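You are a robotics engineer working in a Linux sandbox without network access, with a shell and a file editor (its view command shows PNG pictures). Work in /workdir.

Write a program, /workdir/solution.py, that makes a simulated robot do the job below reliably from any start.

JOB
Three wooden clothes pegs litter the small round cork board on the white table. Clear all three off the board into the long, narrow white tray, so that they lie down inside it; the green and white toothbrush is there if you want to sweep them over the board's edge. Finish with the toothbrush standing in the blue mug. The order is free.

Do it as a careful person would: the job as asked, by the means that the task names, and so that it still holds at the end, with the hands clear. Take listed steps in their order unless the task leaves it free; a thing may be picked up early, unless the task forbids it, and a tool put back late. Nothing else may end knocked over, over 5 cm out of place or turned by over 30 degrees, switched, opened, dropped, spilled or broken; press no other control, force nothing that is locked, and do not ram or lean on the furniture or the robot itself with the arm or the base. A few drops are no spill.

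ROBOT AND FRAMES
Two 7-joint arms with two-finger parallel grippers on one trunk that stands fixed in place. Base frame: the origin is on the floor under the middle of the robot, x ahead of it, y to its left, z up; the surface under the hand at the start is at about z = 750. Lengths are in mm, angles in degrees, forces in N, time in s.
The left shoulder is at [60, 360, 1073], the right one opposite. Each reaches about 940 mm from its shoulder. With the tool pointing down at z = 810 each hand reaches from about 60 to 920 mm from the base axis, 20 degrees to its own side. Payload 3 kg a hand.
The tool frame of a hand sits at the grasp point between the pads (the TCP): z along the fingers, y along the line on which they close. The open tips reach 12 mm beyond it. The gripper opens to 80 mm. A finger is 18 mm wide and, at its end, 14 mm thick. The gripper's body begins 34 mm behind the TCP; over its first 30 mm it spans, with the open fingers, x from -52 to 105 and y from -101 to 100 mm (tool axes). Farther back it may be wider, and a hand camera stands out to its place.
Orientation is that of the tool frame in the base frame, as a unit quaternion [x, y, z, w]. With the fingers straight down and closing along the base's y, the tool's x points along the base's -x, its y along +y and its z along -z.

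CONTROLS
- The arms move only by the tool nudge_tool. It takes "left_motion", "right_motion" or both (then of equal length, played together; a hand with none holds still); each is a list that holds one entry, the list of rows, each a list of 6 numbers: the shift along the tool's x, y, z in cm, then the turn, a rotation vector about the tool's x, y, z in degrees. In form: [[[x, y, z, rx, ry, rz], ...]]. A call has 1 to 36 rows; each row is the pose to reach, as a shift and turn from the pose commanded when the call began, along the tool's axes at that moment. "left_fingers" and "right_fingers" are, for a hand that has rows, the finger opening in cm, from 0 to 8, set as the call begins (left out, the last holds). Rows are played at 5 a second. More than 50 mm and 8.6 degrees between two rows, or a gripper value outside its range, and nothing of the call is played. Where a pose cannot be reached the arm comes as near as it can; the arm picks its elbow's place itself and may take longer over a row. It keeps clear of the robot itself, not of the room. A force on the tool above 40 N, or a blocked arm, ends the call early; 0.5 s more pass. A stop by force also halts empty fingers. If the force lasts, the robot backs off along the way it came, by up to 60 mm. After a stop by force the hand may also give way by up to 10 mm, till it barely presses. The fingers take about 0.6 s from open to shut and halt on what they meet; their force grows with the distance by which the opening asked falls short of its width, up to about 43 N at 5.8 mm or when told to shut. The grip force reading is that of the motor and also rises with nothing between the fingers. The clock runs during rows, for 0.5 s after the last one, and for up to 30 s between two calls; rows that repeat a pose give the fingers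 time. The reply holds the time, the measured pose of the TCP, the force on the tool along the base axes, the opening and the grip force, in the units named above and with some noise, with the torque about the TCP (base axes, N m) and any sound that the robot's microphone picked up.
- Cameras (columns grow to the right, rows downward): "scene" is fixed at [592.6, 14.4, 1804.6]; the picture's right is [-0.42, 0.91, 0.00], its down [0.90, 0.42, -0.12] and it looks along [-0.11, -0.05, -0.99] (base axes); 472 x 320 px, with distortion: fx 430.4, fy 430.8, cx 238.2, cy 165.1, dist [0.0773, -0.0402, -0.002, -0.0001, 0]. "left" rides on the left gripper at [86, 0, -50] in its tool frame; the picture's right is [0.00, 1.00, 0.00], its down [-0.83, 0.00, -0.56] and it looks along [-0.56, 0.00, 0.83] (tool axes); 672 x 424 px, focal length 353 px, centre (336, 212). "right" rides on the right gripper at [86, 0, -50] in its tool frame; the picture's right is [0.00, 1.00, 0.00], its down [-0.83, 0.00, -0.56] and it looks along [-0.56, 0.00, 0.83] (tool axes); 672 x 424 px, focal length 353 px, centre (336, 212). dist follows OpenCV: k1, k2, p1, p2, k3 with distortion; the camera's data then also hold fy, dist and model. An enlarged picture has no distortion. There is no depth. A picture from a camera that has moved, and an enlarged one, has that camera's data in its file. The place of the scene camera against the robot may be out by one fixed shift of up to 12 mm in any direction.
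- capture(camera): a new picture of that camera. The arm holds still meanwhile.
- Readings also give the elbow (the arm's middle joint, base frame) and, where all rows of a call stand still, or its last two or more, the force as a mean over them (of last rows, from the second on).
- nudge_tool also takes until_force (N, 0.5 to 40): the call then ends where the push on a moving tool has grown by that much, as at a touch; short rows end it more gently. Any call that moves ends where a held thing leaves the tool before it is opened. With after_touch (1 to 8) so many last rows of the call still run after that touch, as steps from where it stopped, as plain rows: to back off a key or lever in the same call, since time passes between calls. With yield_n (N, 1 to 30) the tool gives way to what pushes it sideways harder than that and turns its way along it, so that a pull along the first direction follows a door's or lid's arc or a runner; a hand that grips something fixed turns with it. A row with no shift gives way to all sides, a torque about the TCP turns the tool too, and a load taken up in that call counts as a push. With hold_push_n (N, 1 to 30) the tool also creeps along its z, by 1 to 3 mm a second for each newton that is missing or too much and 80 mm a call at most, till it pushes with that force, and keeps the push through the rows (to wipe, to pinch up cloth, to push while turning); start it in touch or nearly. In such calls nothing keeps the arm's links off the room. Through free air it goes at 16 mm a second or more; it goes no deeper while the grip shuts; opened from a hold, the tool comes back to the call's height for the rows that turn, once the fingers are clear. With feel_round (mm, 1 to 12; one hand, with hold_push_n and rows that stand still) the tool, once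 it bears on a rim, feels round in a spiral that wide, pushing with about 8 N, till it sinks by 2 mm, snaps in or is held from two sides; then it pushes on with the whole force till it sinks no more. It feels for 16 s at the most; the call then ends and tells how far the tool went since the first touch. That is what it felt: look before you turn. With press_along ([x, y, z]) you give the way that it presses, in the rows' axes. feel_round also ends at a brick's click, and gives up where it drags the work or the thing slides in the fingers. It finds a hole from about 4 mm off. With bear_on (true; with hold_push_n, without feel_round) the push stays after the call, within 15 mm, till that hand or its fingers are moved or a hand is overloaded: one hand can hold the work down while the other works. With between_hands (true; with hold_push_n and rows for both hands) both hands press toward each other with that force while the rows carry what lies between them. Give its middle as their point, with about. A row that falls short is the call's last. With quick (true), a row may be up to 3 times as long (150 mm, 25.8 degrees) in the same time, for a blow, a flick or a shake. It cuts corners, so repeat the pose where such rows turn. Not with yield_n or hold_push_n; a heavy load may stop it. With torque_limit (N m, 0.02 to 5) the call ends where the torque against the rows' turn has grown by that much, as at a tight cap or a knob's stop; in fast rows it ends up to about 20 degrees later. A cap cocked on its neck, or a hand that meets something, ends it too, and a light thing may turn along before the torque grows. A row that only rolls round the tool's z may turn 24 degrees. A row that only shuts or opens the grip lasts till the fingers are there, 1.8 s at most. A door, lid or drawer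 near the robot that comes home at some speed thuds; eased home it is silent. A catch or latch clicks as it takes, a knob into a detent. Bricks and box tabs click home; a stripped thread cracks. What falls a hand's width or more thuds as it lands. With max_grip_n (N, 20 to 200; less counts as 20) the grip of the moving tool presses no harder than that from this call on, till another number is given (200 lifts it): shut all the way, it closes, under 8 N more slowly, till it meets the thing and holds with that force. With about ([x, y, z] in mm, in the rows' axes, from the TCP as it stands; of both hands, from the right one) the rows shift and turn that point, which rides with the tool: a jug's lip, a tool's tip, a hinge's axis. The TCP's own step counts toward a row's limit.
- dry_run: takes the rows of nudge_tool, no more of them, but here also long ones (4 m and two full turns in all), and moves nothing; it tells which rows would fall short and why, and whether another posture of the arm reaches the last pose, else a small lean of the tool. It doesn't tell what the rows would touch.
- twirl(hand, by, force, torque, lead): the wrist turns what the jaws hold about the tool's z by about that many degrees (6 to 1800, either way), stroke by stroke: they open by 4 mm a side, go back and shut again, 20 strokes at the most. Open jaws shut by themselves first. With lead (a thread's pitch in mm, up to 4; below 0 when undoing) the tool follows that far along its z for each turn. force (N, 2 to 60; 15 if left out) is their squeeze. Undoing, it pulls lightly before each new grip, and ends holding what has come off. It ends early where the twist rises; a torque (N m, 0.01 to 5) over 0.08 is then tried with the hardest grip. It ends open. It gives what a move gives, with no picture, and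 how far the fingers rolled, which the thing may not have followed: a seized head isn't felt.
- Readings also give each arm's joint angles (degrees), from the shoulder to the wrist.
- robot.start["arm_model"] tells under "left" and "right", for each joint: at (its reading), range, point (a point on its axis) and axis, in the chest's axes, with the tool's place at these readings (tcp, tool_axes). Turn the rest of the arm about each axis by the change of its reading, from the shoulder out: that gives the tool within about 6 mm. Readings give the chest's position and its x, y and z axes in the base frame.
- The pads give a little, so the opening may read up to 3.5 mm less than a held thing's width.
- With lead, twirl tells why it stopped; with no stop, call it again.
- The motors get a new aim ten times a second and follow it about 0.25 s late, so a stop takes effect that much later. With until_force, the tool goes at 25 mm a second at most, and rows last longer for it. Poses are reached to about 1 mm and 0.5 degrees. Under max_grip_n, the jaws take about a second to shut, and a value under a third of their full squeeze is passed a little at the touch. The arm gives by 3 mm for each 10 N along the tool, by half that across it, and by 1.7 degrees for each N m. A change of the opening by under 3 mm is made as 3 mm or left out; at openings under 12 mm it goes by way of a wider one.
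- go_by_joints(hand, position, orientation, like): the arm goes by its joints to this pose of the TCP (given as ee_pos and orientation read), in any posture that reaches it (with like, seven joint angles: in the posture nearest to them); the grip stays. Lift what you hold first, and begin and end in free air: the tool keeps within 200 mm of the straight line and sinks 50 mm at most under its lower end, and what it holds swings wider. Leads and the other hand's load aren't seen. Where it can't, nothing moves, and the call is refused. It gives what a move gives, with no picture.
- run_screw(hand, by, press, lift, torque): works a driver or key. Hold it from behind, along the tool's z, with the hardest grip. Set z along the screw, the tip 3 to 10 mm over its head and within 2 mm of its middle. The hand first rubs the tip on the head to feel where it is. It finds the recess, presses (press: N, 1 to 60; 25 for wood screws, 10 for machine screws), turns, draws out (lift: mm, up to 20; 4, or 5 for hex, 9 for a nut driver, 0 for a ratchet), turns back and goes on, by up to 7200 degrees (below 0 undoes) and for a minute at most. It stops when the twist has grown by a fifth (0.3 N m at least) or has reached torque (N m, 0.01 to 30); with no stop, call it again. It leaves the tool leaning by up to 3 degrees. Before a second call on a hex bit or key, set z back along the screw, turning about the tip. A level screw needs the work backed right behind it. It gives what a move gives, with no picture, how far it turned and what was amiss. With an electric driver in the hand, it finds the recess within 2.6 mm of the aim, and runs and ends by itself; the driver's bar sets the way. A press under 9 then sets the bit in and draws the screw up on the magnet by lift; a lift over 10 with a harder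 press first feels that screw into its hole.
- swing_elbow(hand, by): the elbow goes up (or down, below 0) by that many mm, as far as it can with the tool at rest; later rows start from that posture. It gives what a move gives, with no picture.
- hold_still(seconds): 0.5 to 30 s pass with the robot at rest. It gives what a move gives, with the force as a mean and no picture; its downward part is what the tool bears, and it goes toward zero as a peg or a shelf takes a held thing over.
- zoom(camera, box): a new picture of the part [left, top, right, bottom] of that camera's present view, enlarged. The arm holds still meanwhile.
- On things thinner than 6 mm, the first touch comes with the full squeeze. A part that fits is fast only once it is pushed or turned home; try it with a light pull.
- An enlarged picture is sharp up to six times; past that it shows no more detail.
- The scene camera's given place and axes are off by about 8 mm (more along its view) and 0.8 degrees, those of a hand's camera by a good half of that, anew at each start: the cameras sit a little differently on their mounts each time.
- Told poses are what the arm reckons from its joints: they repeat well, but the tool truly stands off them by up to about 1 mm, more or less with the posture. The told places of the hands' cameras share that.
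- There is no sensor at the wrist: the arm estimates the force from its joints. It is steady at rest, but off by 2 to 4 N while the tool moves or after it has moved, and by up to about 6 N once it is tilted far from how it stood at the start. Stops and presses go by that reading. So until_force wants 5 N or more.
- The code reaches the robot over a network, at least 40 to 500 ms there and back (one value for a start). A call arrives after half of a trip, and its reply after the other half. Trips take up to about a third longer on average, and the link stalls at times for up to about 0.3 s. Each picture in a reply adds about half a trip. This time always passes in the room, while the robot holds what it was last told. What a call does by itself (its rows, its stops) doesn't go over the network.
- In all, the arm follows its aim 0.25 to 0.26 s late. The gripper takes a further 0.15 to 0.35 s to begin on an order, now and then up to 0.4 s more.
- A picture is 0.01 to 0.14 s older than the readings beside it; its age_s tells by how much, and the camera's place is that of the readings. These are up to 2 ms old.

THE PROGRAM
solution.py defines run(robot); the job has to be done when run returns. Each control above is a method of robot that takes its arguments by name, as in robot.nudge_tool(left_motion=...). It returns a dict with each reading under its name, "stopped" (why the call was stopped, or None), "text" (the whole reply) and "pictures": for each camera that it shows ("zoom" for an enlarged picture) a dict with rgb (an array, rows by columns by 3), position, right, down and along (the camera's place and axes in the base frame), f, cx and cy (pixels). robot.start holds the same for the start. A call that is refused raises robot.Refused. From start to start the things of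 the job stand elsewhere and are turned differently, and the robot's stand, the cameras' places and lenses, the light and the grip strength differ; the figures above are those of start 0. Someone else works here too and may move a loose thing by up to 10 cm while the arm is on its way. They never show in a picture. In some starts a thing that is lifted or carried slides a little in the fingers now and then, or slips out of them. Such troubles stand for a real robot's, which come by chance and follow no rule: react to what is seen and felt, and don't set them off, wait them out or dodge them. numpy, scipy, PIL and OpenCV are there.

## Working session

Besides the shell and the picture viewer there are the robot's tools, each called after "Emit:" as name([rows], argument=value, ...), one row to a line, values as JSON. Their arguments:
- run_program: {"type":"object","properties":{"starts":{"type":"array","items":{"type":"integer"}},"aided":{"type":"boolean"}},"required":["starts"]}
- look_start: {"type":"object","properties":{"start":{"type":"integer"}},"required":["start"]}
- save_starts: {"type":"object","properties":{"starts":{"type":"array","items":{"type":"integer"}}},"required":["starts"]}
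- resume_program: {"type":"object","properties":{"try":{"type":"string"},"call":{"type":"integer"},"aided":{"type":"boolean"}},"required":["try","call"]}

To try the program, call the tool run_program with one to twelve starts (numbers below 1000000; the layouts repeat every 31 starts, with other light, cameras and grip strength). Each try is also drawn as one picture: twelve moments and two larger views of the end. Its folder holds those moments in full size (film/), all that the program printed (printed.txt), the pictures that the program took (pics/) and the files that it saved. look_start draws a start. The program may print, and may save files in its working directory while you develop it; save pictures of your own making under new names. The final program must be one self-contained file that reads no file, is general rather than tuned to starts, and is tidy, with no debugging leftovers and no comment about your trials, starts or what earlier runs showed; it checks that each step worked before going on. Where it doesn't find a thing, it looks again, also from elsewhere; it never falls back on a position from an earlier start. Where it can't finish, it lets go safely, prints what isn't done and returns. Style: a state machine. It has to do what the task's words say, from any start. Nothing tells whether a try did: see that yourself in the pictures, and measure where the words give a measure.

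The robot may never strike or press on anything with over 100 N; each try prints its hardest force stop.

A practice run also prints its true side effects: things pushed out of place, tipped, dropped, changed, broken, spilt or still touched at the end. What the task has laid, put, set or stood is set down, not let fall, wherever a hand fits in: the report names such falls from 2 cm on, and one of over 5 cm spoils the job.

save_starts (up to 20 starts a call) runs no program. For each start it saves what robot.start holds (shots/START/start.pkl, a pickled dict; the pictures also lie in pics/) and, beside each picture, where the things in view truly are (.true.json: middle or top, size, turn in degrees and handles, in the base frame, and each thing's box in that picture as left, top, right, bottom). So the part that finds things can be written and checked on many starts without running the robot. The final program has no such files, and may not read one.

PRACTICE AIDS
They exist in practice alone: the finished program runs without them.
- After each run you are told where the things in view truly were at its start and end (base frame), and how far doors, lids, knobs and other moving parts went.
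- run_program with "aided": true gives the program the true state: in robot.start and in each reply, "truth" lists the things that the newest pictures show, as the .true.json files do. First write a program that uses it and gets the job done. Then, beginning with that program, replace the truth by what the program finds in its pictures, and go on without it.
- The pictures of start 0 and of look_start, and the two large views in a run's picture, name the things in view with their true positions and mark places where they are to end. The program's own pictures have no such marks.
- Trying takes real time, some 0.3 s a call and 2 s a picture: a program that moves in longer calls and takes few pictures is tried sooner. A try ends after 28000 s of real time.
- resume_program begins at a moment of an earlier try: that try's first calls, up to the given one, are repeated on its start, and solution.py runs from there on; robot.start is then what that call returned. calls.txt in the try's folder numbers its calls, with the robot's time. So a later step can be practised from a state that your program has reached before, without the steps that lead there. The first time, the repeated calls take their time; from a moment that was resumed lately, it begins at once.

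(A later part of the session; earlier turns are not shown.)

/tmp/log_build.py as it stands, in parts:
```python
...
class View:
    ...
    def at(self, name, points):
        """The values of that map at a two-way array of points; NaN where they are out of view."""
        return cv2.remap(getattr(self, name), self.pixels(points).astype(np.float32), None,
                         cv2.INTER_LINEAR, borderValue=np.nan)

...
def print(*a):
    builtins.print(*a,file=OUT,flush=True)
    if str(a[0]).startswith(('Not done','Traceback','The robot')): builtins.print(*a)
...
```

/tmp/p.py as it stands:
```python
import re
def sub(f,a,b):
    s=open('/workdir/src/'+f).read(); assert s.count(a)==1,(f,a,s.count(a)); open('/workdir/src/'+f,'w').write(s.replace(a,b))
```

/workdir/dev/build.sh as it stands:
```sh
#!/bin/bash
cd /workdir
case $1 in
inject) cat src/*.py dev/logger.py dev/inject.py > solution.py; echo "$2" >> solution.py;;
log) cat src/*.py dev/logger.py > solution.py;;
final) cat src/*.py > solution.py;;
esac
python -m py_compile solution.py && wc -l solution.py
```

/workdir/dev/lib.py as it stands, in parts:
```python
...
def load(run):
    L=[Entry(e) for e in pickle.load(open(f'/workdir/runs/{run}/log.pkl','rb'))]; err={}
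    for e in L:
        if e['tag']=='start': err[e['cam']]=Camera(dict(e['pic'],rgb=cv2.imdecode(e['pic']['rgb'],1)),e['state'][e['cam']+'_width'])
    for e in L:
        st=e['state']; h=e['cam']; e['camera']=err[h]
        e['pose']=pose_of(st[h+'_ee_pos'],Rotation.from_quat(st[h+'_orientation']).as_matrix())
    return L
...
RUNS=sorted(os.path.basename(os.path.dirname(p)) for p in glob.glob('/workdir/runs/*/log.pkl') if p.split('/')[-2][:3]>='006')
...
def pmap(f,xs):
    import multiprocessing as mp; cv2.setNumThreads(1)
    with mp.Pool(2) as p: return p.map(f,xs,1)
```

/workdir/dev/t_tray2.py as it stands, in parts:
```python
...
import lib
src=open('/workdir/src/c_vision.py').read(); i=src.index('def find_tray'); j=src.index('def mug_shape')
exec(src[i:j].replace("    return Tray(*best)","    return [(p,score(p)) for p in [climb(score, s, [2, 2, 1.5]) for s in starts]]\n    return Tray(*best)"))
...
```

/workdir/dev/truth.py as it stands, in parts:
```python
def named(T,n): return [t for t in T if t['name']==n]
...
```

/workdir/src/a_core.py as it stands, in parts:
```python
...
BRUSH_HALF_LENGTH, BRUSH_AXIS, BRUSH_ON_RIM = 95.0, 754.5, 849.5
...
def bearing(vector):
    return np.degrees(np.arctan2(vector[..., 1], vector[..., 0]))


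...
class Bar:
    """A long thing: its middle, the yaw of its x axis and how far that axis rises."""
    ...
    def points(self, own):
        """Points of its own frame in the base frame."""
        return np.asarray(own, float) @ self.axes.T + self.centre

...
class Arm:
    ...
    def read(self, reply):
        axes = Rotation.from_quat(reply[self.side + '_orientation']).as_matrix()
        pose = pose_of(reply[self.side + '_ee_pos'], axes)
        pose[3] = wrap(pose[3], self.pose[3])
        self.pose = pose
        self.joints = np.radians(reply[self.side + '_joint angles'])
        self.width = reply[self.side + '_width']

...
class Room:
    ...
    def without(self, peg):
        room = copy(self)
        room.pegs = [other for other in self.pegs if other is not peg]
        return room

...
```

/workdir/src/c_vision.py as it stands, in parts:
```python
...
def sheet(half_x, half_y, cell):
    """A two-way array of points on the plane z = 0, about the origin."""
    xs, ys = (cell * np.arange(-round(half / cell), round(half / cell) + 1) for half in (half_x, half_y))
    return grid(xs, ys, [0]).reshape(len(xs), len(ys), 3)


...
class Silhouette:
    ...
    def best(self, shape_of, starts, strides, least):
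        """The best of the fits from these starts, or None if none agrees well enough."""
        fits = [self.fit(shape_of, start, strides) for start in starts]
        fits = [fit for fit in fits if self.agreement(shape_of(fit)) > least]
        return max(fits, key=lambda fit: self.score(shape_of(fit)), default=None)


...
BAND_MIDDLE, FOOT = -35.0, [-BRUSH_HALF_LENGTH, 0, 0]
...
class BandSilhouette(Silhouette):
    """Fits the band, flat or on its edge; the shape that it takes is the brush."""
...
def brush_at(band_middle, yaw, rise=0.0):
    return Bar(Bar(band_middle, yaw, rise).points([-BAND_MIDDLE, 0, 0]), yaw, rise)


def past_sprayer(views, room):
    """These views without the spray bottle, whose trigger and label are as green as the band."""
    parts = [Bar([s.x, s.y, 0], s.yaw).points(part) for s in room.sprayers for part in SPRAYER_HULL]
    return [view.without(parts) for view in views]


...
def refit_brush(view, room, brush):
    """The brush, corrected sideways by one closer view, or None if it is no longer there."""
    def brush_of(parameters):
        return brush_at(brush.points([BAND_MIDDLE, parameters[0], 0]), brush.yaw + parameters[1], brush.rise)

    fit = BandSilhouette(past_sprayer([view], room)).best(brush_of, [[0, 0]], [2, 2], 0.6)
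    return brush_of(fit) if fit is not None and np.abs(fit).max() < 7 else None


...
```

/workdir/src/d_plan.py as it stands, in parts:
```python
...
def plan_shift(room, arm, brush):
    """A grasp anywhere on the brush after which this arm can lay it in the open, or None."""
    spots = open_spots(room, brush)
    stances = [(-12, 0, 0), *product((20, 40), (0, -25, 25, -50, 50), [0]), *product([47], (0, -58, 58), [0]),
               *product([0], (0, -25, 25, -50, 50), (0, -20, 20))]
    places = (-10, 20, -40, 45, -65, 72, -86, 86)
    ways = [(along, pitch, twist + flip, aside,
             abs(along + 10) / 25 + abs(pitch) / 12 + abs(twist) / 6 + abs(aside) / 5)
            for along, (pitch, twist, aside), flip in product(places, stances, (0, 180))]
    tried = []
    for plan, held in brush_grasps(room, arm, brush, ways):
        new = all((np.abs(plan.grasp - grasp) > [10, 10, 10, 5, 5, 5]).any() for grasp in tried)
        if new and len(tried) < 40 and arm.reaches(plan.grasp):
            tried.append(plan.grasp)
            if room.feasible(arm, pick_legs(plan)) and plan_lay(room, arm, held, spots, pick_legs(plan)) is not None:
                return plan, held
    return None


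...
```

View /workdir/view/m.png

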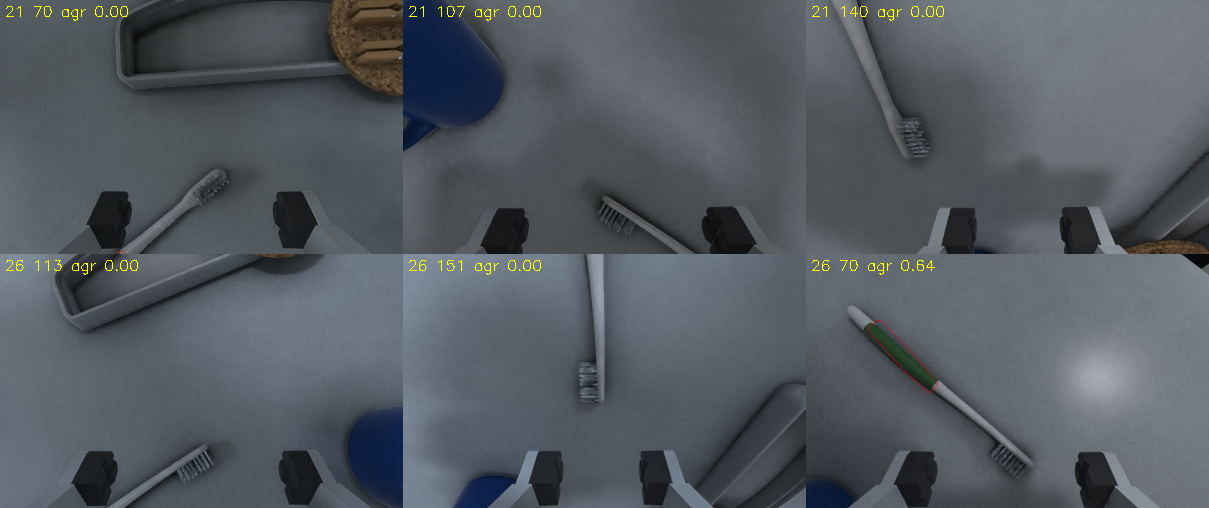

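```bash
cd /workdir/dev; cat > /tmp/e4.py <<'E'
exec(open('/tmp/p.py').read())
sub('c_vision.py','''    """The brush, corrected sideways by one closer view, or None if it is no longer there."""
    def brush_of(parameters):
        return brush_at(brush.points([BAND_MIDDLE, parameters[0], 0]), brush.yaw + parameters[1], brush.rise)

    fit = BandSilhouette(past_sprayer([view], room)).best(brush_of, [[0, 0]], [2, 2], 0.6)
''','''    """The brush, corrected sideways if one closer view has its band in sight; or None if it is no longer there."""
    def brush_of(parameters):
        return brush_at(brush.points([BAND_MIDDLE, parameters[0], 0]), brush.yaw + parameters[1], brush.rise)

    views = past_sprayer([view], room)
    if np.isnan(views[0].at('green', brush.points(sheet(-BAND_MIDDLE, 4, 2.0) + [BAND_MIDDLE, 0, 0]))).mean() > 0.7:
        return brush
    fit = BandSilhouette(views).best(brush_of, [[0, 0]], [2, 2], 0.6)
''')
sub('d_plan.py','72, -86, 86)','72, -83, 86)')
E
python /tmp/e4.py; cat > hov2.py <<'E'
from lib import *
def f(run):
    L=load(run); out=[]
    for e in L:
        if e['tag']=='PICK_BRUSH' and named(e['truth'],'old toothbrush'):
            v=e['view']; t=named(e['truth'],'old toothbrush')[0]
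            if t['centre'][2]<762:
                b=Bar([*t['centre'][:2],BRUSH_AXIS],bearing(np.array(t['centre'])-t['handles'][0]))
                out.append(np.isnan(v.without([]).at('green', b.points(sheet(-BAND_MIDDLE, 4, 2.0) + [BAND_MIDDLE, 0, 0]))).mean().round(2))
            e.pop('view')
    return run,out
for r,o in pmap(f,[r for r in RUNS if r>='012']):
    if o: print(r,*o)
E
python hov2.py; time python mv.py again
```

```text
012_start31 0.0 0.0 0.0 0.0 0.0
012_start33 0.0 0.0 0.0 0.0 0.0 0.0 0.0
012_start35 0.0 0.0 0.0 0.0
012_start36 0.0 0.0 0.0 0.0 0.0 0.0 0.0 0.0 0.0 0.0 0.0 0.0 0.0 0.0 0.0 0.0 0.0 0.0 0.0 0.0 0.0 0.0 0.0 0.0 0.0 0.0 0.0 0.0 0.0
012_start38 0.0 0.0 0.0
012_start40 0.0 0.0
012_start44 0.78 0.0 0.0 0.0
012_start61 0.0 0.0 0.27 0.0 0.0
013_start101 0.0 0.0
013_start105 0.0 0.0 0.0
013_start110 0.0 0.0
013_start116 0.0 0.0 0.0
013_start93 0.0 0.0 0.0 0.0
013_start95 0.0 0.08 0.0 0.0 0.0 0.0 0.0 0.0 0.0
013_start97 0.0 0.0 0.0
013_start98 0.0 0.0 0.0 0.37 0.37 0.27 0.27 0.33 0.32 0.26 0.27 0.31 0.27 0.28 0.33 0.33 0.26 0.26 0.35 0.34 0.26 0.26 0.27 0.32 0.28 0.26 0.26 0.28 0.34 0.26
018_start21 0.0
018_start26 0.0
020_start21 0.0 0.0 1.0 0.0 1.0 0.0 1.0 0.0 0.0 0.0 0.0
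020_start26 0.0 0.28 0.0 0.0 1.0 0.0 1.0 0.74 0.0 0.0
Counter({'S': 20, '-': 7, 'WB': 3, 'WS': 2})
real	1m49.232s
user	3m18.839s
sys	0m2.750s
```

```bash
cd /workdir; dev/build.sh inject "SALT=7; PEG_DROP=0.15; BRUSH_DROPS=2"; cat dev/tr.sh
```

```text
1945 solution.py
#!/bin/bash
# compact trace
for r in "$@"; do echo "== $r"; sed -E 's/ cpu [0-9.]+//; s/^ *([0-9]+) +[0-9]+s /\1 /; s/ w[0-9.]+ / /; s/ done False//; s/, /,/g; s/-> CHOOSE_TASK/./; s/ (left|right) \[[^]]*\]/ \1/; s/LOOK_AT_/L_/g; s/np.int64//' /workdir/runs/$r/trace.txt | awk '!/(PICK_PEG -> PLACE|PLACE_PEG \.|thud|SURVEY \. .* by|PICK_BRUSH -> L|L_MUG -> CHECK|CARRY_BRUSH -> STAND|STAND_BRUSH -> CHECK|FINISH ->)/' | cut -c1-200 | head -${N:-45}; done
```

Emit:
run_program(starts=[124,125,127,128,130,133,136,139,142,145,150,153], aided=true)

```text
start 124: the program ran to its end; ended at 435 s after 257 calls; force stops 0; side effects: none; picture: runs/021_start124/film.png
truly, at the start (base frame, mm): clothes peg middle [666.0, 77.0, 784.0], turned 87.0 degrees; drip tray middle [647.0, 164.0, 761.0], turned 88.0 degrees; clothes peg middle [610.0, 79.0, 784.0], turned 87.0 degrees; clothes peg middle [638.0, 78.0, 784.0], turned 87.0 degrees; old toothbrush middle [516.0, -348.0, 758.0], turned 67.0 degrees; mug middle [581.0, -134.0, 797.0], turned -85.0 degrees; spray bottle trigger middle [636.0, -308.0, 975.0], turned to -0.0 degrees (shut 0.0, open 20.0); spray bottle middle [671.0, -320.0, 885.0], turned -20.0 degrees; blue cold water paddle middle [850.0, 398.0, 950.0], turned to -0.0 degrees (shut 0.0, open 20.0); coaster middle [632.0, 76.0, 776.0], turned 87.0 degrees; measuring jug middle [675.0, -475.0, 822.0], turned -90.0 degrees; red hot water paddle middle [854.0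, 500.0, 950.0], turned to -0.0 degrees (shut 0.0, open 20.0); dispenser plug middle [770.0, -575.0, 930.0], turned 180.0 degrees
truly, at the end (base frame, mm): clothes peg middle [659.0, 177.0, 758.0], turned 91.0 degrees; drip tray middle [647.0, 164.0, 761.0], turned 88.0 degrees; clothes peg middle [629.0, 187.0, 758.0], turned 89.0 degrees; clothes peg middle [646.0, 185.0, 758.0], turned 89.0 degrees; old toothbrush middle [586.0, -97.0, 838.0], turned 74.0 degrees; mug middle [581.0, -134.0, 797.0], turned -85.0 degrees; spray bottle trigger middle [636.0, -308.0, 975.0], turned to -0.0 degrees (shut 0.0, open 20.0); spray bottle middle [671.0, -320.0, 885.0], turned -20.0 degrees; measuring jug middle [675.0, -475.0, 822.0], turned -90.0 degrees; dispenser plug middle [770.0, -575.0, 930.0], turned 180.0 degrees
truly, parts that move: spray bottle trigger turns from 0 (shut) to 20 (open) degrees: -0 at the start, -0 to -0 on the way, -0 at the end; blue cold water paddle turns from 0 (shut) to 20 (open) degrees: -0 at the start, -0 to -0 on the way, -0 at the end; red hot water paddle turns from 0 (shut) to 20 (open) degrees: -0 at the start, -0 to -0 on the way, -0 at the end

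start 125: the program ran to its end; ended at 332 s after 214 calls; force stops 0; side effects: none; picture: runs/021_start125/film.png
truly, at the start (base frame, mm): clothes peg middle [532.0, 187.0, 784.0], turned -93.0 degrees; drip tray middle [552.0, 100.0, 761.0], turned -92.0 degrees; clothes peg middle [588.0, 184.0, 784.0], turned -93.0 degrees; clothes peg middle [560.0, 186.0, 784.0], turned -93.0 degrees; old toothbrush middle [435.0, -134.0, 758.0], turned -41.0 degrees; mug middle [658.0, 38.0, 797.0], turned 86.0 degrees; spray bottle trigger middle [580.0, -206.0, 975.0], turned to -0.0 degrees (shut 0.0, open 20.0); spray bottle middle [615.0, -218.0, 885.0], turned -20.0 degrees; measuring jug middle [620.0, -373.0, 822.0], turned -90.0 degrees; coaster middle [566.0, 188.0, 776.0], turned -93.0 degrees; blue cold water paddle middle [850.0, 348.0, 950.0], turned to -0.0 degrees (shut 0.0, open 20.0); red hot water paddle middle [854.0, 450.0, 950.0], turned to -0.0 degrees (shut 0.0, open 20.0)
truly, at the end (base frame, mm): clothes peg middle [540.0, 85.0, 758.0], turned -90.0 degrees; drip tray middle [552.0, 100.0, 761.0], turned -92.0 degrees; clothes peg middle [569.0, 76.0, 758.0], turned -92.0 degrees; clothes peg middle [554.0, 69.0, 758.0], turned -90.0 degrees; old toothbrush middle [640.0, 9.0, 838.0], turned -141.0 degrees; mug middle [658.0, 38.0, 797.0], turned 86.0 degrees; spray bottle trigger middle [580.0, -206.0, 975.0], turned to -0.0 degrees (shut 0.0, open 20.0); spray bottle middle [615.0, -218.0, 885.0], turned -20.0 degrees; measuring jug middle [620.0, -373.0, 822.0], turned -90.0 degrees; blue cold water paddle middle [850.0, 348.0, 950.0], turned to -0.0 degrees (shut 0.0, open 20.0); coaster middle [563.0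, 189.0, 776.0], turned -97.0 degrees
truly, parts that move: spray bottle trigger turns from 0 (shut) to 20 (open) degrees: -0 at the start, -0 to -0 on the way, -0 at the end; blue cold water paddle turns from 0 (shut) to 20 (open) degrees: -0 at the start, -0 to -0 on the way, -0 at the end; red hot water paddle turns from 0 (shut) to 20 (open) degrees: -0 at the start, -0 to -0 on the way, -0 at the end

start 127: the program ran to its end; ended at 757 s after 434 calls; force stops 0; side effects: none; picture: runs/021_start127/film.png
truly, at the start (base frame, mm): clothes peg middle [681.0, 270.0, 784.0], turned -148.0 degrees; drip tray middle [621.0, 204.0, 761.0], turned -147.0 degrees; clothes peg middle [711.0, 223.0, 784.0], turned -148.0 degrees; clothes peg middle [696.0, 247.0, 784.0], turned -148.0 degrees; old toothbrush middle [457.0, -43.0, 758.0], turned 31.0 degrees; mug middle [698.0, -19.0, 797.0], turned -5.0 degrees; spray bottle trigger middle [630.0, -155.0, 975.0], turned to -0.0 degrees (shut 0.0, open 20.0); spray bottle middle [665.0, -167.0, 885.0], turned -20.0 degrees; measuring jug middle [670.0, -322.0, 822.0], turned -90.0 degrees; coaster middle [702.0, 243.0, 776.0], turned -148.0 degrees
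truly, at the end (base frame, mm): clothes peg middle [598.0, 199.0, 758.0], turned -146.0 degrees; drip tray middle [622.0, 203.0, 761.0], turned -147.0 degrees; clothes peg middle [614.0, 174.0, 758.0], turned -147.0 degrees; clothes peg middle [623.0, 197.0, 758.0], turned -147.0 degrees; old toothbrush middle [678.0, -44.0, 848.0], turned -89.0 degrees; mug middle [698.0, -19.0, 797.0], turned -5.0 degrees; spray bottle trigger middle [630.0, -155.0, 975.0], turned to -0.0 degrees (shut 0.0, open 20.0); measuring jug middle [670.0, -322.0, 822.0], turned -90.0 degrees; spray bottle middle [665.0, -167.0, 885.0], turned -20.0 degrees
truly, parts that move: spray bottle trigger turns from 0 (shut) to 20 (open) degrees: -0 at the start, -0 to -0 on the way, -0 at the end; blue cold water paddle turns from 0 (shut) to 20 (open) degrees: -0 at the start, -0 to -0 on the way, -0 at the end; red hot water paddle turns from 0 (shut) to 20 (open) degrees: -0 at the start, -0 to -0 on the way, -0 at the end

start 128: the program ran to its end; ended at 435 s after 261 calls; force stops 0; side effects: none; picture: runs/021_start128/film.png
truly, at the start (base frame, mm): clothes peg middle [562.0, -49.0, 784.0], turned 27.0 degrees; drip tray middle [628.0, 12.0, 761.0], turned 28.0 degrees; clothes peg middle [536.0, 1.0, 784.0], turned 27.0 degrees; clothes peg middle [549.0, -24.0, 784.0], turned 27.0 degrees; old toothbrush middle [472.0, -400.0, 758.0], turned 45.0 degrees; mug middle [599.0, -208.0, 797.0], turned -25.0 degrees; spray bottle trigger middle [610.0, -408.0, 975.0], turned to -0.0 degrees (shut 0.0, open 20.0); spray bottle middle [645.0, -420.0, 885.0], turned -20.0 degrees; coaster middle [544.0, -20.0, 776.0], turned 27.0 degrees; blue cold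 water paddle middle [850.0, 298.0, 950.0], turned to -0.0 degrees (shut 0.0, open 20.0); measuring jug middle [649.0, -575.0, 822.0], turned -90.0 degrees; dispenser plug middle [770.0, -675.0, 930.0], turned 180.0 degrees
truly, at the end (base frame, mm): clothes peg middle [648.0, 23.0, 758.0], turned 29.0 degrees; drip tray middle [629.0, 24.0, 761.0], turned 29.0 degrees; clothes peg middle [641.0, 53.0, 758.0], turned 29.0 degrees; clothes peg middle [649.0, 39.0, 758.0], turned 29.0 degrees; old toothbrush middle [587.0, -180.0, 838.0], turned 74.0 degrees; mug middle [599.0, -208.0, 797.0], turned -25.0 degrees; spray bottle trigger middle [610.0, -408.0, 975.0], turned to -0.0 degrees (shut 0.0, open 20.0); spray bottle middle [645.0, -420.0, 885.0], turned -20.0 degrees
truly, parts that move: spray bottle trigger turns from 0 (shut) to 20 (open) degrees: -0 at the start, -0 to -0 on the way, -0 at the end; blue cold water paddle turns from 0 (shut) to 20 (open) degrees: -0 at the start, -0 to -0 on the way, -0 at the end; red hot water paddle turns from 0 (shut) to 20 (open) degrees: -0 at the start, -0 to -0 on the way, -0 at the end

start 130: the program ran to its end; ended at 382 s after 236 calls; force stops 1, the hardest at 40 N; side effects: none; picture: runs/021_start130/film.png
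truly, at the start (base frame, mm): clothes peg middle [688.0, 285.0, 784.0], turned -115.0 degrees; drip tray middle [674.0, 196.0, 761.0], turned -114.0 degrees; clothes peg middle [739.0, 261.0, 784.0], turned -115.0 degrees; clothes peg middle [714.0, 273.0, 784.0], turned -115.0 degrees; old toothbrush middle [475.0, -294.0, 758.0], turned -118.0 degrees; mug middle [602.0, -63.0, 797.0], turned -105.0 degrees; spray bottle trigger middle [580.0, -277.0, 975.0], turned to -0.0 degrees (shut 0.0, open 20.0); spray bottle middle [615.0, -289.0, 885.0], turned -20.0 degrees; blue cold water paddle middle [850.0, 398.0, 950.0], turned to -0.0 degrees (shut 0.0, open 20.0); coaster middle [720.0, 273.0, 776.0], turned -115.0 degrees; measuring jug middle [620.0, -445.0, 822.0], turned -90.0 degrees
truly, at the end (base frame, mm): clothes peg middle [650.0, 170.0, 758.0], turned -107.0 degrees; drip tray middle [674.0, 196.0, 761.0], turned -114.0 degrees; clothes peg middle [683.0, 169.0, 758.0], turned -114.0 degrees; clothes peg middle [668.0, 172.0, 758.0], turned -112.0 degrees; old toothbrush middle [604.0, -26.0, 837.0], turned 102.0 degrees; mug middle [602.0, -63.0, 797.0], turned -105.0 degrees; spray bottle trigger middle [580.0, -277.0, 975.0], turned to -0.0 degrees (shut 0.0, open 20.0); spray bottle middle [615.0, -289.0, 885.0], turned -20.0 degrees; measuring jug middle [620.0, -445.0, 822.0], turned -90.0 degrees; dispenser plug middle [770.0, -575.0, 930.0], turned 180.0 degrees
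truly, parts that move: spray bottle trigger turns from 0 (shut) to 20 (open) degrees: -0 at the start, -0 to -0 on the way, -0 at the end; blue cold water paddle turns from 0 (shut) to 20 (open) degrees: -0 at the start, -0 to -0 on the way, -0 at the end; red hot water paddle turns from 0 (shut) to 20 (open) degrees: -0 at the start, -0 to -0 on the way, -0 at the end

start 133: the program ran to its end; ended at 514 s after 246 calls; force stops 1, the hardest at 40 N; side effects: none; picture: runs/021_start133/film.png
truly, at the start (base frame, mm): clothes peg middle [587.0, 103.0, 784.0], turned -130.0 degrees; drip tray middle [550.0, 22.0, 761.0], turned -129.0 degrees; clothes peg middle [630.0, 68.0, 784.0], turned -130.0 degrees; clothes peg middle [608.0, 86.0, 784.0], turned -130.0 degrees; old toothbrush middle [374.0, -208.0, 758.0], turned 172.0 degrees; mug middle [629.0, -198.0, 797.0], turned 115.0 degrees; spray bottle trigger middle [452.0, -408.0, 975.0], turned to -0.0 degrees (shut 0.0, open 20.0); blue cold water paddle middle [850.0, 298.0, 950.0], turned to -0.0 degrees (shut 0.0, open 20.0); spray bottle middle [487.0, -420.0, 885.0], turned -20.0 degrees; coaster middle [614.0, 84.0, 776.0], turned -130.0 degrees; red hot water paddle middle [854.0, 401.0, 950.0], turned to -0.0 degrees (shut 0.0, open 20.0); dry dropping middle [711.0, 278.0, 752.0], turned -35.0 degrees; measuring jug middle [492.0, -575.0, 822.0], turned -90.0 degrees; water dispenser middle [990.0, 347.0, 942.0], turned -92.0 degrees
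truly, at the end (base frame, mm): clothes peg middle [546.0, 51.0, 758.0], turned -129.0 degrees; drip tray middle [550.0, 34.0, 761.0], turned -128.0 degrees; clothes peg middle [551.0, 4.0, 758.0], turned -128.0 degrees; clothes peg middle [537.0, 13.0, 758.0], turned -128.0 degrees; old toothbrush middle [644.0, -195.0, 838.0], turned 74.0 degrees; mug middle [629.0, -198.0, 797.0], turned 115.0 degrees; spray bottle trigger middle [452.0, -408.0, 975.0], turned to -0.0 degrees (shut 0.0, open 20.0); spray bottle middle [487.0, -420.0, 885.0], turned -20.0 degrees; measuring jug middle [492.0, -575.0, 822.0], turned -90.0 degrees; blue cold water paddle middle [850.0, 298.0, 950.0], turned to -0.0 degrees (shut 0.0, open 20.0)
truly, parts that move: spray bottle trigger turns from 0 (shut) to 20 (open) degrees: -0 at the start, -0 to -0 on the way, -0 at the end; blue cold water paddle turns from 0 (shut) to 20 (open) degrees: -0 at the start, -0 to -0 on the way, -0 at the end; red hot water paddle turns from 0 (shut) to 20 (open) degrees: -0 at the start, -0 to -0 on the way, -0 at the end

start 136: the program ran to its end; ended at 423 s after 260 calls; force stops 0; side effects: none; picture: runs/021_start136/film.png
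truly, at the start (base frame, mm): clothes peg middle [486.0, 104.0, 784.0], turned -16.0 degrees; drip tray middle [576.0, 102.0, 761.0], turned -15.0 degrees; clothes peg middle [502.0, 158.0, 784.0], turned -16.0 degrees; clothes peg middle [494.0, 131.0, 784.0], turned -16.0 degrees; old toothbrush middle [447.0, -310.0, 758.0], turned -93.0 degrees; mug middle [670.0, -218.0, 797.0], turned 84.0 degrees; spray bottle trigger middle [641.0, -358.0, 975.0], turned to -0.0 degrees (shut 0.0, open 20.0); spray bottle middle [676.0, -370.0, 885.0], turned -20.0 degrees; coaster middle [493.0, 137.0, 776.0], turned -16.0 degrees; measuring jug middle [681.0, -525.0, 822.0], turned -90.0 degrees; blue cold water paddle middle [850.0, 348.0, 950.0], turned to -0.0 degrees (shut 0.0, open 20.0); dispenser plug middle [770.0, -625.0, 930.0], turned 180.0 degrees
truly, at the end (base frame, mm): clothes peg middle [610.0, 82.0, 758.0], turned -7.0 degrees; drip tray middle [577.0, 102.0, 761.0], turned -15.0 degrees; clothes peg middle [602.0, 114.0, 758.0], turned -15.0 degrees; clothes peg middle [602.0, 99.0, 758.0], turned -12.0 degrees; old toothbrush middle [651.0, -247.0, 838.0], turned -151.0 degrees; mug middle [670.0, -218.0, 797.0], turned 84.0 degrees; spray bottle trigger middle [641.0, -358.0, 975.0], turned to -0.0 degrees (shut 0.0, open 20.0); spray bottle middle [676.0, -370.0, 885.0], turned -20.0 degrees; blue cold water paddle middle [850.0, 348.0, 950.0], turned to -0.0 degrees (shut 0.0, open 20.0); measuring jug middle [681.0, -525.0, 822.0], turned -90.0 degrees
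truly, parts that move: spray bottle trigger turns from 0 (shut) to 20 (open) degrees: -0 at the start, -0 to -0 on the way, -0 at the end; blue cold water paddle turns from 0 (shut) to 20 (open) degrees: -0 at the start, -0 to -0 on the way, -0 at the end; red hot water paddle turns from 0 (shut) to 20 (open) degrees: -0 at the start, -0 to -0 on the way, -0 at the end

start 139: the program ran to its end; ended at 779 s after 417 calls; force stops 0; side effects: none; picture: runs/021_start139/film.png
truly, at the start (base frame, mm): clothes peg middle [576.0, 294.0, 784.0], turned -91.0 degrees; drip tray middle [599.0, 207.0, 761.0], turned -90.0 degrees; clothes peg middle [632.0, 294.0, 784.0], turned -91.0 degrees; clothes peg middle [604.0, 294.0, 784.0], turned -91.0 degrees; old toothbrush middle [684.0, -28.0, 758.0], turned -14.0 degrees; mug middle [734.0, 96.0, 797.0], turned 19.0 degrees; spray bottle trigger middle [630.0, -199.0, 975.0], turned to -0.0 degrees (shut 0.0, open 20.0); spray bottle middle [665.0, -211.0, 885.0], turned -20.0 degrees; coaster middle [610.0, 296.0, 776.0], turned -91.0 degrees; measuring jug middle [670.0, -367.0, 822.0], turned -90.0 degrees
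truly, at the end (base frame, mm): clothes peg middle [588.0, 195.0, 758.0], turned -89.0 degrees; drip tray middle [599.0, 207.0, 761.0], turned -90.0 degrees; clothes peg middle [619.0, 184.0, 758.0], turned -89.0 degrees; clothes peg middle [604.0, 188.0, 758.0], turned -92.0 degrees; old toothbrush middle [714.0, 110.0, 838.0], turned 90.0 degrees; mug middle [734.0, 96.0, 797.0], turned 19.0 degrees; spray bottle trigger middle [630.0, -199.0, 975.0], turned to -0.0 degrees (shut 0.0, open 20.0); spray bottle middle [665.0, -211.0, 885.0], turned -20.0 degrees; measuring jug middle [670.0, -367.0, 822.0], turned -90.0 degrees; coaster middle [618.0, 317.0, 776.0], turned -87.0 degrees
truly, parts that move: spray bottle trigger turns from 0 (shut) to 20 (open) degrees: -0 at the start, -0 to -0 on the way, -0 at the end; blue cold water paddle turns from 0 (shut) to 20 (open) degrees: -0 at the start, -0 to -0 on the way, -0 at the end; red hot water paddle turns from 0 (shut) to 20 (open) degrees: -0 at the start, -0 to -0 on the way, -0 at the end
Not done: the three pegs were not all seen lying in the tray.

start 142: the program ran to its end; ended at 386 s after 216 calls; force stops 0; side effects: none; picture: runs/021_start142/film.png
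truly, at the start (base frame, mm): clothes peg middle [471.0, 102.0, 784.0], turned -18.0 degrees; drip tray middle [561.0, 98.0, 761.0], turned -17.0 degrees; clothes peg middle [488.0, 156.0, 784.0], turned -18.0 degrees; clothes peg middle [480.0, 129.0, 784.0], turned -18.0 degrees; old toothbrush middle [532.0, -237.0, 758.0], turned -168.0 degrees; mug middle [708.0, -188.0, 797.0], turned -90.0 degrees; spray bottle trigger middle [608.0, -358.0, 975.0], turned to -0.0 degrees (shut 0.0, open 20.0); spray bottle middle [643.0, -370.0, 885.0], turned -20.0 degrees; blue cold water paddle middle [800.0, 348.0, 950.0], turned to -0.0 degrees (shut 0.0, open 20.0); coaster middle [479.0, 135.0, 776.0], turned -18.0 degrees; red hot water paddle middle [804.0, 450.0, 950.0], turned to -0.0 degrees (shut 0.0, open 20.0); measuring jug middle [648.0, -525.0, 822.0], turned -90.0 degrees
truly, at the end (base frame, mm): clothes peg middle [572.0, 78.0, 758.0], turned -16.0 degrees; drip tray middle [562.0, 98.0, 761.0], turned -17.0 degrees; clothes peg middle [592.0, 108.0, 758.0], turned -16.0 degrees; clothes peg middle [586.0, 91.0, 758.0], turned -17.0 degrees; old toothbrush middle [717.0, -152.0, 838.0], turned 71.0 degrees; mug middle [708.0, -188.0, 797.0], turned -90.0 degrees; spray bottle trigger middle [608.0, -358.0, 975.0], turned to -0.0 degrees (shut 0.0, open 20.0); spray bottle middle [643.0, -370.0, 885.0], turned -20.0 degrees; measuring jug middle [648.0, -525.0, 822.0], turned -90.0 degrees; dispenser plug middle [720.0, -625.0, 930.0], turned 180.0 degrees
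truly, parts that move: spray bottle trigger turns from 0 (shut) to 20 (open) degrees: -0 at the start, -0 to -0 on the way, -0 at the end; blue cold water paddle turns from 0 (shut) to 20 (open) degrees: -0 at the start, -0 to -0 on the way, -0 at the end; red hot water paddle turns from 0 (shut) to 20 (open) degrees: -0 at the start, -0 to -0 on the way, -0 at the end

start 145: the program ran to its end; ended at 435 s after 260 calls; force stops 2, the hardest at 43 N; side effects: none; picture: runs/021_start145/film.png
truly, at the start (base frame, mm): clothes peg middle [668.0, 150.0, 784.0], turned 162.0 degrees; drip tray middle [578.0, 155.0, 761.0], turned 163.0 degrees; clothes peg middle [650.0, 97.0, 784.0], turned 162.0 degrees; clothes peg middle [659.0, 124.0, 784.0], turned 162.0 degrees; old toothbrush middle [409.0, -174.0, 758.0], turned 110.0 degrees; mug middle [689.0, -46.0, 797.0], turned 103.0 degrees; spray bottle trigger middle [502.0, -358.0, 975.0], turned to -0.0 degrees (shut 0.0, open 20.0); spray bottle middle [537.0, -370.0, 885.0], turned -20.0 degrees; coaster middle [659.0, 118.0, 776.0], turned 161.0 degrees; measuring jug middle [542.0, -525.0, 822.0], turned -90.0 degrees; blue cold water paddle middle [850.0, 348.0, 950.0], turned to -0.0 degrees (shut 0.0, open 20.0)
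truly, at the end (base frame, mm): clothes peg middle [569.0, 172.0, 758.0], turned 165.0 degrees; drip tray middle [578.0, 155.0, 761.0], turned 163.0 degrees; clothes peg middle [548.0, 144.0, 758.0], turned 162.0 degrees; clothes peg middle [549.0, 159.0, 758.0], turned 163.0 degrees; old toothbrush middle [640.0, 0.0, 838.0], turned 91.0 degrees; mug middle [640.0, -3.0, 797.0], turned 102.0 degrees; spray bottle trigger middle [502.0, -358.0, 975.0], turned to -0.0 degrees (shut 0.0, open 20.0); spray bottle middle [537.0, -370.0, 885.0], turned -20.0 degrees; measuring jug middle [542.0, -525.0, 822.0], turned -90.0 degrees
truly, parts that move: spray bottle trigger turns from 0 (shut) to 20 (open) degrees: -0 at the start, -0 to -0 on the way, -0 at the end; blue cold water paddle turns from 0 (shut) to 20 (open) degrees: -0 at the start, -0 to -0 on the way, -0 at the end; red hot water paddle turns from 0 (shut) to 20 (open) degrees: -0 at the start, -0 to -0 on the way, -0 at the end

start 150: the program ran to its end; ended at 504 s after 298 calls; force stops 0; side effects: none; picture: runs/021_start150/film.png
truly, at the start (base frame, mm): clothes peg middle [701.0, 182.0, 784.0], turned 173.0 degrees; drip tray middle [612.0, 168.0, 761.0], turned 174.0 degrees; clothes peg middle [694.0, 126.0, 784.0], turned 173.0 degrees; clothes peg middle [697.0, 154.0, 784.0], turned 173.0 degrees; old toothbrush middle [475.0, -135.0, 758.0], turned 65.0 degrees; mug middle [680.0, -84.0, 797.0], turned -16.0 degrees; spray bottle middle [615.0, -321.0, 885.0], turned -20.0 degrees; coaster middle [699.0, 148.0, 776.0], turned 173.0 degrees; measuring jug middle [620.0, -476.0, 822.0], turned -90.0 degrees
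truly, at the end (base frame, mm): clothes peg middle [611.0, 183.0, 758.0], turned 177.0 degrees; drip tray middle [625.0, 171.0, 761.0], turned 175.0 degrees; clothes peg middle [603.0, 153.0, 758.0], turned 175.0 degrees; clothes peg middle [600.0, 168.0, 758.0], turned 176.0 degrees; old toothbrush middle [669.0, -60.0, 838.0], turned 75.0 degrees; mug middle [680.0, -84.0, 797.0], turned -16.0 degrees; spray bottle trigger middle [580.0, -309.0, 975.0], turned to -0.0 degrees (shut 0.0, open 20.0); spray bottle middle [615.0, -321.0, 885.0], turned -20.0 degrees; measuring jug middle [620.0, -476.0, 822.0], turned -90.0 degrees
truly, parts that move: red hot water paddle turns from 0 (shut) to 20 (open) degrees: -0 at the start, -0 to -0 on the way, -0 at the end; blue cold water paddle turns from 0 (shut) to 20 (open) degrees: -0 at the start, -0 to -0 on the way, -0 at the end; spray bottle trigger turns from 0 (shut) to 20 (open) degrees: -0 at the start, -0 to -0 on the way, -0 at the end

start 153: the program ran to its end; ended at 448 s after 226 calls; force stops 0; side effects: none; picture: runs/021_start153/film.png
truly, at the start (base frame, mm): clothes peg middle [701.0, 257.0, 784.0], turned -156.0 degrees; drip tray middle [632.0, 200.0, 761.0], turned -155.0 degrees; clothes peg middle [724.0, 206.0, 784.0], turned -156.0 degrees; clothes peg middle [713.0, 232.0, 784.0], turned -156.0 degrees; old toothbrush middle [474.0, -271.0, 758.0], turned -169.0 degrees; mug middle [623.0, -24.0, 797.0], turned 159.0 degrees; spray bottle trigger middle [519.0, -358.0, 975.0], turned to -0.0 degrees (shut 0.0, open 20.0); coaster middle [717.0, 227.0, 776.0], turned -156.0 degrees; spray bottle middle [554.0, -370.0, 885.0], turned -20.0 degrees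; blue cold water paddle middle [900.0, 348.0, 950.0], turned to -0.0 degrees (shut 0.0, open 20.0); red hot water paddle middle [904.0, 451.0, 950.0], turned to -0.0 degrees (shut 0.0, open 20.0)
truly, at the end (base frame, mm): clothes peg middle [600.0, 209.0, 758.0], turned -156.0 degrees; drip tray middle [619.0, 203.0, 761.0], turned -156.0 degrees; clothes peg middle [605.0, 177.0, 758.0], turned -155.0 degrees; clothes peg middle [597.0, 192.0, 758.0], turned -156.0 degrees; old toothbrush middle [639.0, -50.0, 838.0], turned -90.0 degrees; mug middle [623.0, -24.0, 797.0], turned 159.0 degrees; spray bottle trigger middle [519.0, -358.0, 975.0], turned to -0.0 degrees (shut 0.0, open 20.0); spray bottle middle [554.0, -370.0, 885.0], turned -20.0 degrees; measuring jug middle [559.0, -525.0, 822.0], turned -90.0 degrees
truly, parts that move: spray bottle trigger turns from 0 (shut) to 20 (open) degrees: -0 at the start, -0 to -0 on the way, -0 at the end; blue cold water paddle turns from 0 (shut) to 20 (open) degrees: -0 at the start, -0 to -0 on the way, -0 at the end; red hot water paddle turns from 0 (shut) to 20 (open) degrees: -0 at the start, -0 to -0 on the way, -0 at the end
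```

```bash
cd /workdir; N=75 dev/tr.sh 021_start127 021_start139; grep -h "!! call.*stopped" runs/021_*/trace.txt | cut -c1-260
```

```text
== 021_start127
20 L_PEGS -> PICK_PEG left tray [620,205,213] 0[-87,6,784,-1,0] 0[-87,-22,784,-1,0] 0[-86,34,784,-1,0] (90,0,0,0) fall 0
41 L_PEGS -> PICK_PEG left tray [620,205,214] 0[22,20,758,-1,0] 0[-88,-20,784,-1,0] 0[-87,7,784,-1,0] (90,0,0,0) fall 0
  ** PEG DROP 0.72
57 L_PEGS -> PICK_PEG left tray [620,205,214] 0[22,20,758,-1,0] 0[-87,-20,784,-1,0] 0[-6,9,771,-3,-23] (90,0,0,0) fall 0
76 L_PEGS -> PICK_PEG left tray [620,205,213] 0[22,-9,758,1,0] 0[22,20,758,-1,0] 0[-5,8,770,-2,-23] (0,-24,0,0) fall 8
95 L_PEGS . left tray [621,204,214] 0[22,20,758,-1,0] 0[22,-9,758,0,0] 0[2,7,758,0,0]
101 L_BRUSH -> CHOOSE_GRASP right brush [457,-42,754,31,0] <true [[-1,0,3],[-1,0,0]]>
108 CHOOSE_GRASP -> PICK_BRUSH right plan_brush ([478,-30,766,31,28,0],[24,0,11],38,[0,0])
  ** DROP beside [628. 116. 864. -37.  12.  -0.]
123 CHECK_MUG . right brush [609,129,778,-38,-7] <true [[1,2,-1],[1,0,-1]]>
129 L_PEGS -> L_BRUSH left tray [621,204,213] 0[22,-9,758,1,0] 0[22,21,758,-1,0] 0[3,7,758,0,0]
136 L_BRUSH -> CHOOSE_GRASP right brush [611,131,772,-34,-15] <true [[-1,-1,5],[0,0,-1]]>
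143 CHOOSE_GRASP -> PICK_BRUSH left plan_shift ([579,153,786,-34,0,0],[-41,0,3],38,[0,0])
153 LAY_BRUSH . left brush [458,0,761,0,0]
159 L_PEGS . left tray [621,204,214] 0[22,-9,758,0,0] 0[22,20,758,-1,0] 0[2,7,758,0,0]
165 L_BRUSH -> CHOOSE_GRASP right brush [456,1,754,0,0] <true [[0,-1,4],[0,-1,0]]>
172 CHOOSE_GRASP -> PICK_BRUSH right plan_brush ([480,1,766,0,28,0],[24,0,11],38,[0,0])
172 PICK_BRUSH . right 
183 L_BRUSH . right brush [476,-64,754,-5,0] <true [[0,-1,4],[-1,-1,0]]>
189 L_BRUSH -> CHOOSE_GRASP right brush [477,-64,754,-6,0] <true [[-1,-1,4],[-1,-1,0]]>
195 CHOOSE_GRASP -> PICK_BRUSH right plan_brush ([502,-66,765,-6,18,0],[24,0,11],38,[0,0])
  ** DROP beside [705. 133. 856. -74.  20.  -0.]
210 CHECK_MUG . right brush [695,160,778,-74,-9] <true [[2,0,1],[1,0,0]]>
216 L_PEGS -> L_BRUSH left tray [621,204,213] 0[22,-9,758,1,0] 0[22,20,758,-1,0] 0[2,6,758,0,0]
223 L_BRUSH -> CHOOSE_GRASP left brush [697,158,772,-71,-16] <true [[-2,-2,6],[-2,1,0]]>
230 CHOOSE_GRASP -> PICK_BRUSH left plan_shift ([693,167,778,-71,0,0],[-11,0,3],38,[0,0])
231 PICK_BRUSH . left 
241 L_PEGS -> L_BRUSH left tray [621,204,213] 0[22,20,758,-1,0] 0[22,-9,758,1,0] 0[2,6,758,0,0]
247 L_BRUSH -> CHOOSE_GRASP left brush [697,158,772,-71,-16] <true [[-2,-2,6],[-2,1,0]]>
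254 CHOOSE_GRASP -> PICK_BRUSH left plan_shift ([694,167,778,-71,0,0],[-11,0,3],38,[0,0])
255 PICK_BRUSH . left 
265 L_PEGS -> L_BRUSH left tray [621,205,214] 0[23,21,758,-1,0] 0[22,-8,758,0,0] 0[2,7,758,0,0]
271 L_BRUSH -> CHOOSE_GRASP left brush [697,159,772,-72,-16] <true [[-1,-2,5],[-2,1,0]]>
278 CHOOSE_GRASP -> PICK_BRUSH left plan_brush ([704,136,771,-72,18,0],[23,0,5],38,[0,0])
279 PICK_BRUSH . left 
289 L_PEGS -> L_BRUSH left tray [621,204,213] 0[22,-9,758,1,0] 0[22,20,758,-1,0] 0[2,6,758,0,0]
295 L_BRUSH -> CHOOSE_GRASP left brush [697,159,772,-71,-17] <true [[-2,-2,6],[-2,1,0]]>
302 CHOOSE_GRASP -> PICK_BRUSH right plan_shift ([719,93,765,134,20,0],[69,0,14],48,[0,0])
312 LAY_BRUSH . right brush [458,0,751,0,0]
318 L_PEGS . left tray [621,204,213] 0[22,-9,758,1,0] 0[22,20,758,-1,0] 0[2,6,758,0,0]
326 L_BRUSH -> CHOOSE_GRASP right brush [457,-1,754,1,0] <true [[0,-1,4],[0,-1,0]]>
333 CHOOSE_GRASP -> PICK_BRUSH right plan_brush ([481,-1,766,1,28,0],[24,0,11],38,[0,0])
  !! call 343 L_MUG stopped in row 4 (right hand): the held thing left the tool; the commanded pose is now the measured one [534.8,21.0,853.6] [1.2,-0.5,-1.5] 0.0
346 CHECK_MUG . right brush [513,23,754,-4,0] <true [[-15,-11,4],[-15,-14,-1]]>
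352 L_PEGS . left tray [621,204,213] 0[22,20,758,-1,0] 0[22,-9,758,1,0] 0[2,6,758,0,0]
359 L_BRUSH -> CHOOSE_GRASP right brush [497,14,754,2,0] <true [[0,-1,4],[0,-1,0]]>
366 CHOOSE_GRASP -> PICK_BRUSH right plan_brush ([521,15,765,2,18,0],[24,0,11],38,[0,0])
375 L_MUG -> CARRY_BRUSH right mug [680,-17,-5] held [21,0,17,-15]
378 CARRY_BRUSH -> LAY_BRUSH right mug [680,-17,-5] held [21,0,17,-15]
  !! call 381 LAY_BRUSH stopped in row 5 (right hand): the held thing left the tool; the commanded pose is now the measured one [483.5,0.1,771.5] [0.6,-0.7,-1.4] 0.0
378 LAY_BRUSH -> CHECK_MUG right brush [459,0,754,0,0]
384 CHECK_MUG . right brush [459,0,754,0,0] <true [[-1,1,4],[-1,0,0]]>
390 L_PEGS . left tray [621,204,213] 0[22,20,758,-1,0] 0[22,-9,758,1,0] 0[2,6,758,0,0]
397 L_BRUSH -> CHOOSE_GRASP right brush [459,1,754,1,0] <true [[-1,0,4],[-1,0,0]]>
404 CHOOSE_GRASP -> PICK_BRUSH left plan_brush ([483,2,766,1,28,0],[24,0,11],38,[0,0])
414 L_MUG -> CARRY_BRUSH left mug [680,-16,-5] held [17,0,20,-24]
427 CHECK_MUG . left brush [675,-41,845,-135,83] done True <true [[3,4,0],[3,-2,2]]>
== 021_start139
20 L_PEGS -> PICK_PEG left tray [597,209,271] 0[-86,-20,784,-1,0] 0[-85,7,784,-1,0] 0[-85,35,784,-1,0] (90,0,0,0) fall 0
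40 L_PEGS -> PICK_PEG left tray [598,209,271] 0[24,20,758,0,0] 0[-86,-21,784,-1,0] 0[-85,7,784,-1,0] (90,0,0,0) fall 0
59 L_PEGS -> PICK_PEG left tray [598,209,271] 0[20,5,758,-2,0] 0[24,20,758,0,0] 0[-87,-21,784,-1,0] (90,0,0,0) fall 9
78 L_PEGS . left tray [598,209,271] 0[24,21,758,0,0] 0[20,5,758,-2,0] 0[13,-10,758,0,0]
84 L_BRUSH -> CHOOSE_GRASP left brush [684,-27,754,-14,0] <true [[0,-1,4],[0,-1,0]]>
90 CHOOSE_GRASP -> PICK_BRUSH right plan_shift ([621,-11,763,166,0,0],[-65,0,8],38,[0,0])
101 LAY_BRUSH . right brush [458,-40,755,0,0]
107 L_BRUSH -> CHOOSE_GRASP left brush [459,-39,754,361,0] <true [[0,-1,3],[0,-1,0]]>
115 CHOOSE_GRASP -> PICK_BRUSH left plan_brush ([483,-39,766,1,28,0],[24,0,11],38,[0,0])
  ** DROP beside [663. 336. 881.  86.  22.   0.]
130 CHECK_MUG . left brush [719,308,754,87,0] <coaster moved 7 z776> <true [[-3,-2,4],[-3,-1,0]]>
136 L_PEGS . left tray [598,209,271] 0[20,5,758,-2,0] 0[13,-11,758,0,0] 0[24,20,758,0,0]
142 L_BRUSH -> CHOOSE_GRASP left brush [719,307,754,87,0] <true [[-2,-1,4],[-2,0,-1]]>
148 CHOOSE_GRASP -> PICK_BRUSH left plan_brush ([720,331,766,87,28,0],[24,0,11],38,[0,0])
148 PICK_BRUSH . left 
155 L_BRUSH . left brush [729,238,754,87,0] <true [[-2,0,3],[-2,1,0]]>
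161 L_BRUSH -> CHOOSE_GRASP left brush [729,237,754,87,0] <true [[-1,0,4],[-2,0,-1]]>
167 CHOOSE_GRASP -> PICK_BRUSH left plan_brush ([730,262,766,87,28,0],[24,0,11],38,[0,0])
  ** DROP board [603. 340. 915.  98.  24.  -0.]
183 CHECK_MUG . left brush [606,317,754,98,0] <coaster moved 20 z777> <true [[40,-2,24],[40,-3,30]]>
189 L_PEGS -> SURVEY left tray [598,209,271] 0[20,5,758,-2,0] 0[13,-11,758,0,0] 0[24,20,758,0,0]
195 SURVEY -> SURVEY right by [[600,-1130],[665,-209],[665,-209],[669,-350],[669,-350]] front 350.0 mug [716,92,21] tray None brush [616,295,754,268,0]
234 L_BRUSH -> CHOOSE_GRASP left brush [605,285,754,271,0] <true [[-72,-1,24],[4,4,29]]>
241 CHOOSE_GRASP -> PICK_BRUSH left plan_brush ([605,261,766,-89,28,0],[24,0,11],38,[0,0])
241 PICK_BRUSH . left 
247 L_BRUSH -> CHOOSE_GRASP left brush [602,357,754,457,0] <true [[-1,-1,24],[-1,-3,30]]>
253 CHOOSE_GRASP -> PICK_BRUSH left plan_shift ([603,348,763,-83,0,0],[-10,0,8],38,[0,0])
254 PICK_BRUSH . left 
260 L_BRUSH -> CHOOSE_GRASP left brush [602,353,754,457,0] <true [[3,-1,24],[3,-2,30]]>
266 CHOOSE_GRASP -> PICK_BRUSH left plan_shift ([603,344,763,-83,0,0],[-10,0,8],38,[0,0])
267 PICK_BRUSH . left 
273 L_BRUSH -> CHOOSE_GRASP left brush [602,354,754,457,0] <true [[3,-1,24],[2,-2,30]]>
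279 CHOOSE_GRASP -> PICK_BRUSH right plan_shift ([611,290,765,227,20,0],[-65,-1,11],67,[0,0])
280 PICK_BRUSH . right 
287 L_BRUSH -> CHOOSE_GRASP left brush [602,354,754,457,0] <true [[3,-1,24],[3,-2,30]]>
295 CHOOSE_GRASP -> PICK_BRUSH right plan_shift ([611,290,765,227,20,0],[-65,-1,11],67,[0,0])
296 PICK_BRUSH . right 
303 L_BRUSH -> CHOOSE_GRASP left brush [602,354,754,457,0] <true [[3,-1,24],[3,-2,30]]>
311 CHOOSE_GRASP -> SWING_BRUSH left plan_swing ([637,303,764,-53,0,0],[-55,-29,10],0,[-105,14])
312 SWING_BRUSH . left 
318 L_BRUSH -> CHOOSE_GRASP left brush [602,354,754,457,0] <true [[3,-1,24],[3,-2,30]]>
324 CHOOSE_GRASP -> SWING_BRUSH left plan_swing ([637,303,764,-53,0,0],[-55,-29,10],0,[-105,14])
325 SWING_BRUSH . left 
334 L_BRUSH -> CHOOSE_GRASP left brush [599,354,754,462,0] <true [[4,-3,24],[4,-2,30]]>
340 CHOOSE_GRASP -> PICK_BRUSH left plan_brush ([593,377,766,102,28,0],[24,0,11],38,[0,0])
350 L_MUG -> CARRY_BRUSH left mug [717,91,20] held [17,0,10,5]
357 STAND_BRUSH -> L_MUG left 
361 L_MUG -> CARRY_BRUSH left mug [718,91,20] held [17,0,9,6]
367 STAND_BRUSH -> L_MUG left 
371 L_MUG -> CARRY_BRUSH left mug [718,91,20] held [17,0,9,7]
374 CARRY_BRUSH -> LAY_BRUSH left mug [718,91,20] held [17,0,9,7]
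374 LAY_BRUSH . left brush [460,0,752,1,0]
380 L_BRUSH -> CHOOSE_GRASP left brush [442,2,754,1,0] <true [[1,-2,4],[1,-1,0]]>
386 CHOOSE_GRASP -> PICK_BRUSH right plan_brush ([467,2,766,1,28,0],[24,0,11],38,[0,0])
396 L_MUG -> CARRY_BRUSH right mug [716,90,20] held [16,0,21,-27]
409 CHECK_MUG . left brush [713,107,829,119,67] done True <true [[9,-2,1],[9,6,4]]>
Not done: the three pegs were not all seen lying in the tray.
  !! call 343 LOOK_AT_MUG stopped in row 4 (right hand): the held thing left the tool; the commanded pose is now the measured one [534.8, 21.0, 853.6] [1.2, -0.5, -1.5] 0.0
  !! call 381 LAY_BRUSH stopped in row 5 (right hand): the held thing left the tool; the commanded pose is now the measured one [483.5, 0.1, 771.5] [0.6, -0.7, -1.4] 0.0
  !! call 193 PICK_BRUSH stopped in row 1 (right hand): the force on the tool passed its limit at 40 N (the readings are from after the stop); the commanded pose is now the me [521.3, -149.3, 762.9] [0.6, -0.5, -0.9] 16.1
  !! call 94 PICK_BRUSH stopped in row 9 (right hand): the force on the tool passed its limit at 40 N (the readings are from after the stop); the commanded pose is now the me [351.0, -205.0, 765.1] [2.0, -2.1, -1.4] 38.5
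  !! call 132 PICK_BRUSH stopped in row 2 (right hand): the force on the tool passed its limit at 43 N (the readings are from after the stop); the commanded pose is now the me [642.0, -130.3, 807.5] [0.7, 0.3, -1.1] 37.8
  !! call 152 PICK_BRUSH stopped in row 1 (right hand): the force on the tool passed its limit at 40 N (the readings are from after the stop); the commanded pose is now the me [729.0, -134.1, 762.5] [0.6, -0.7, 1.0] 13.8
```

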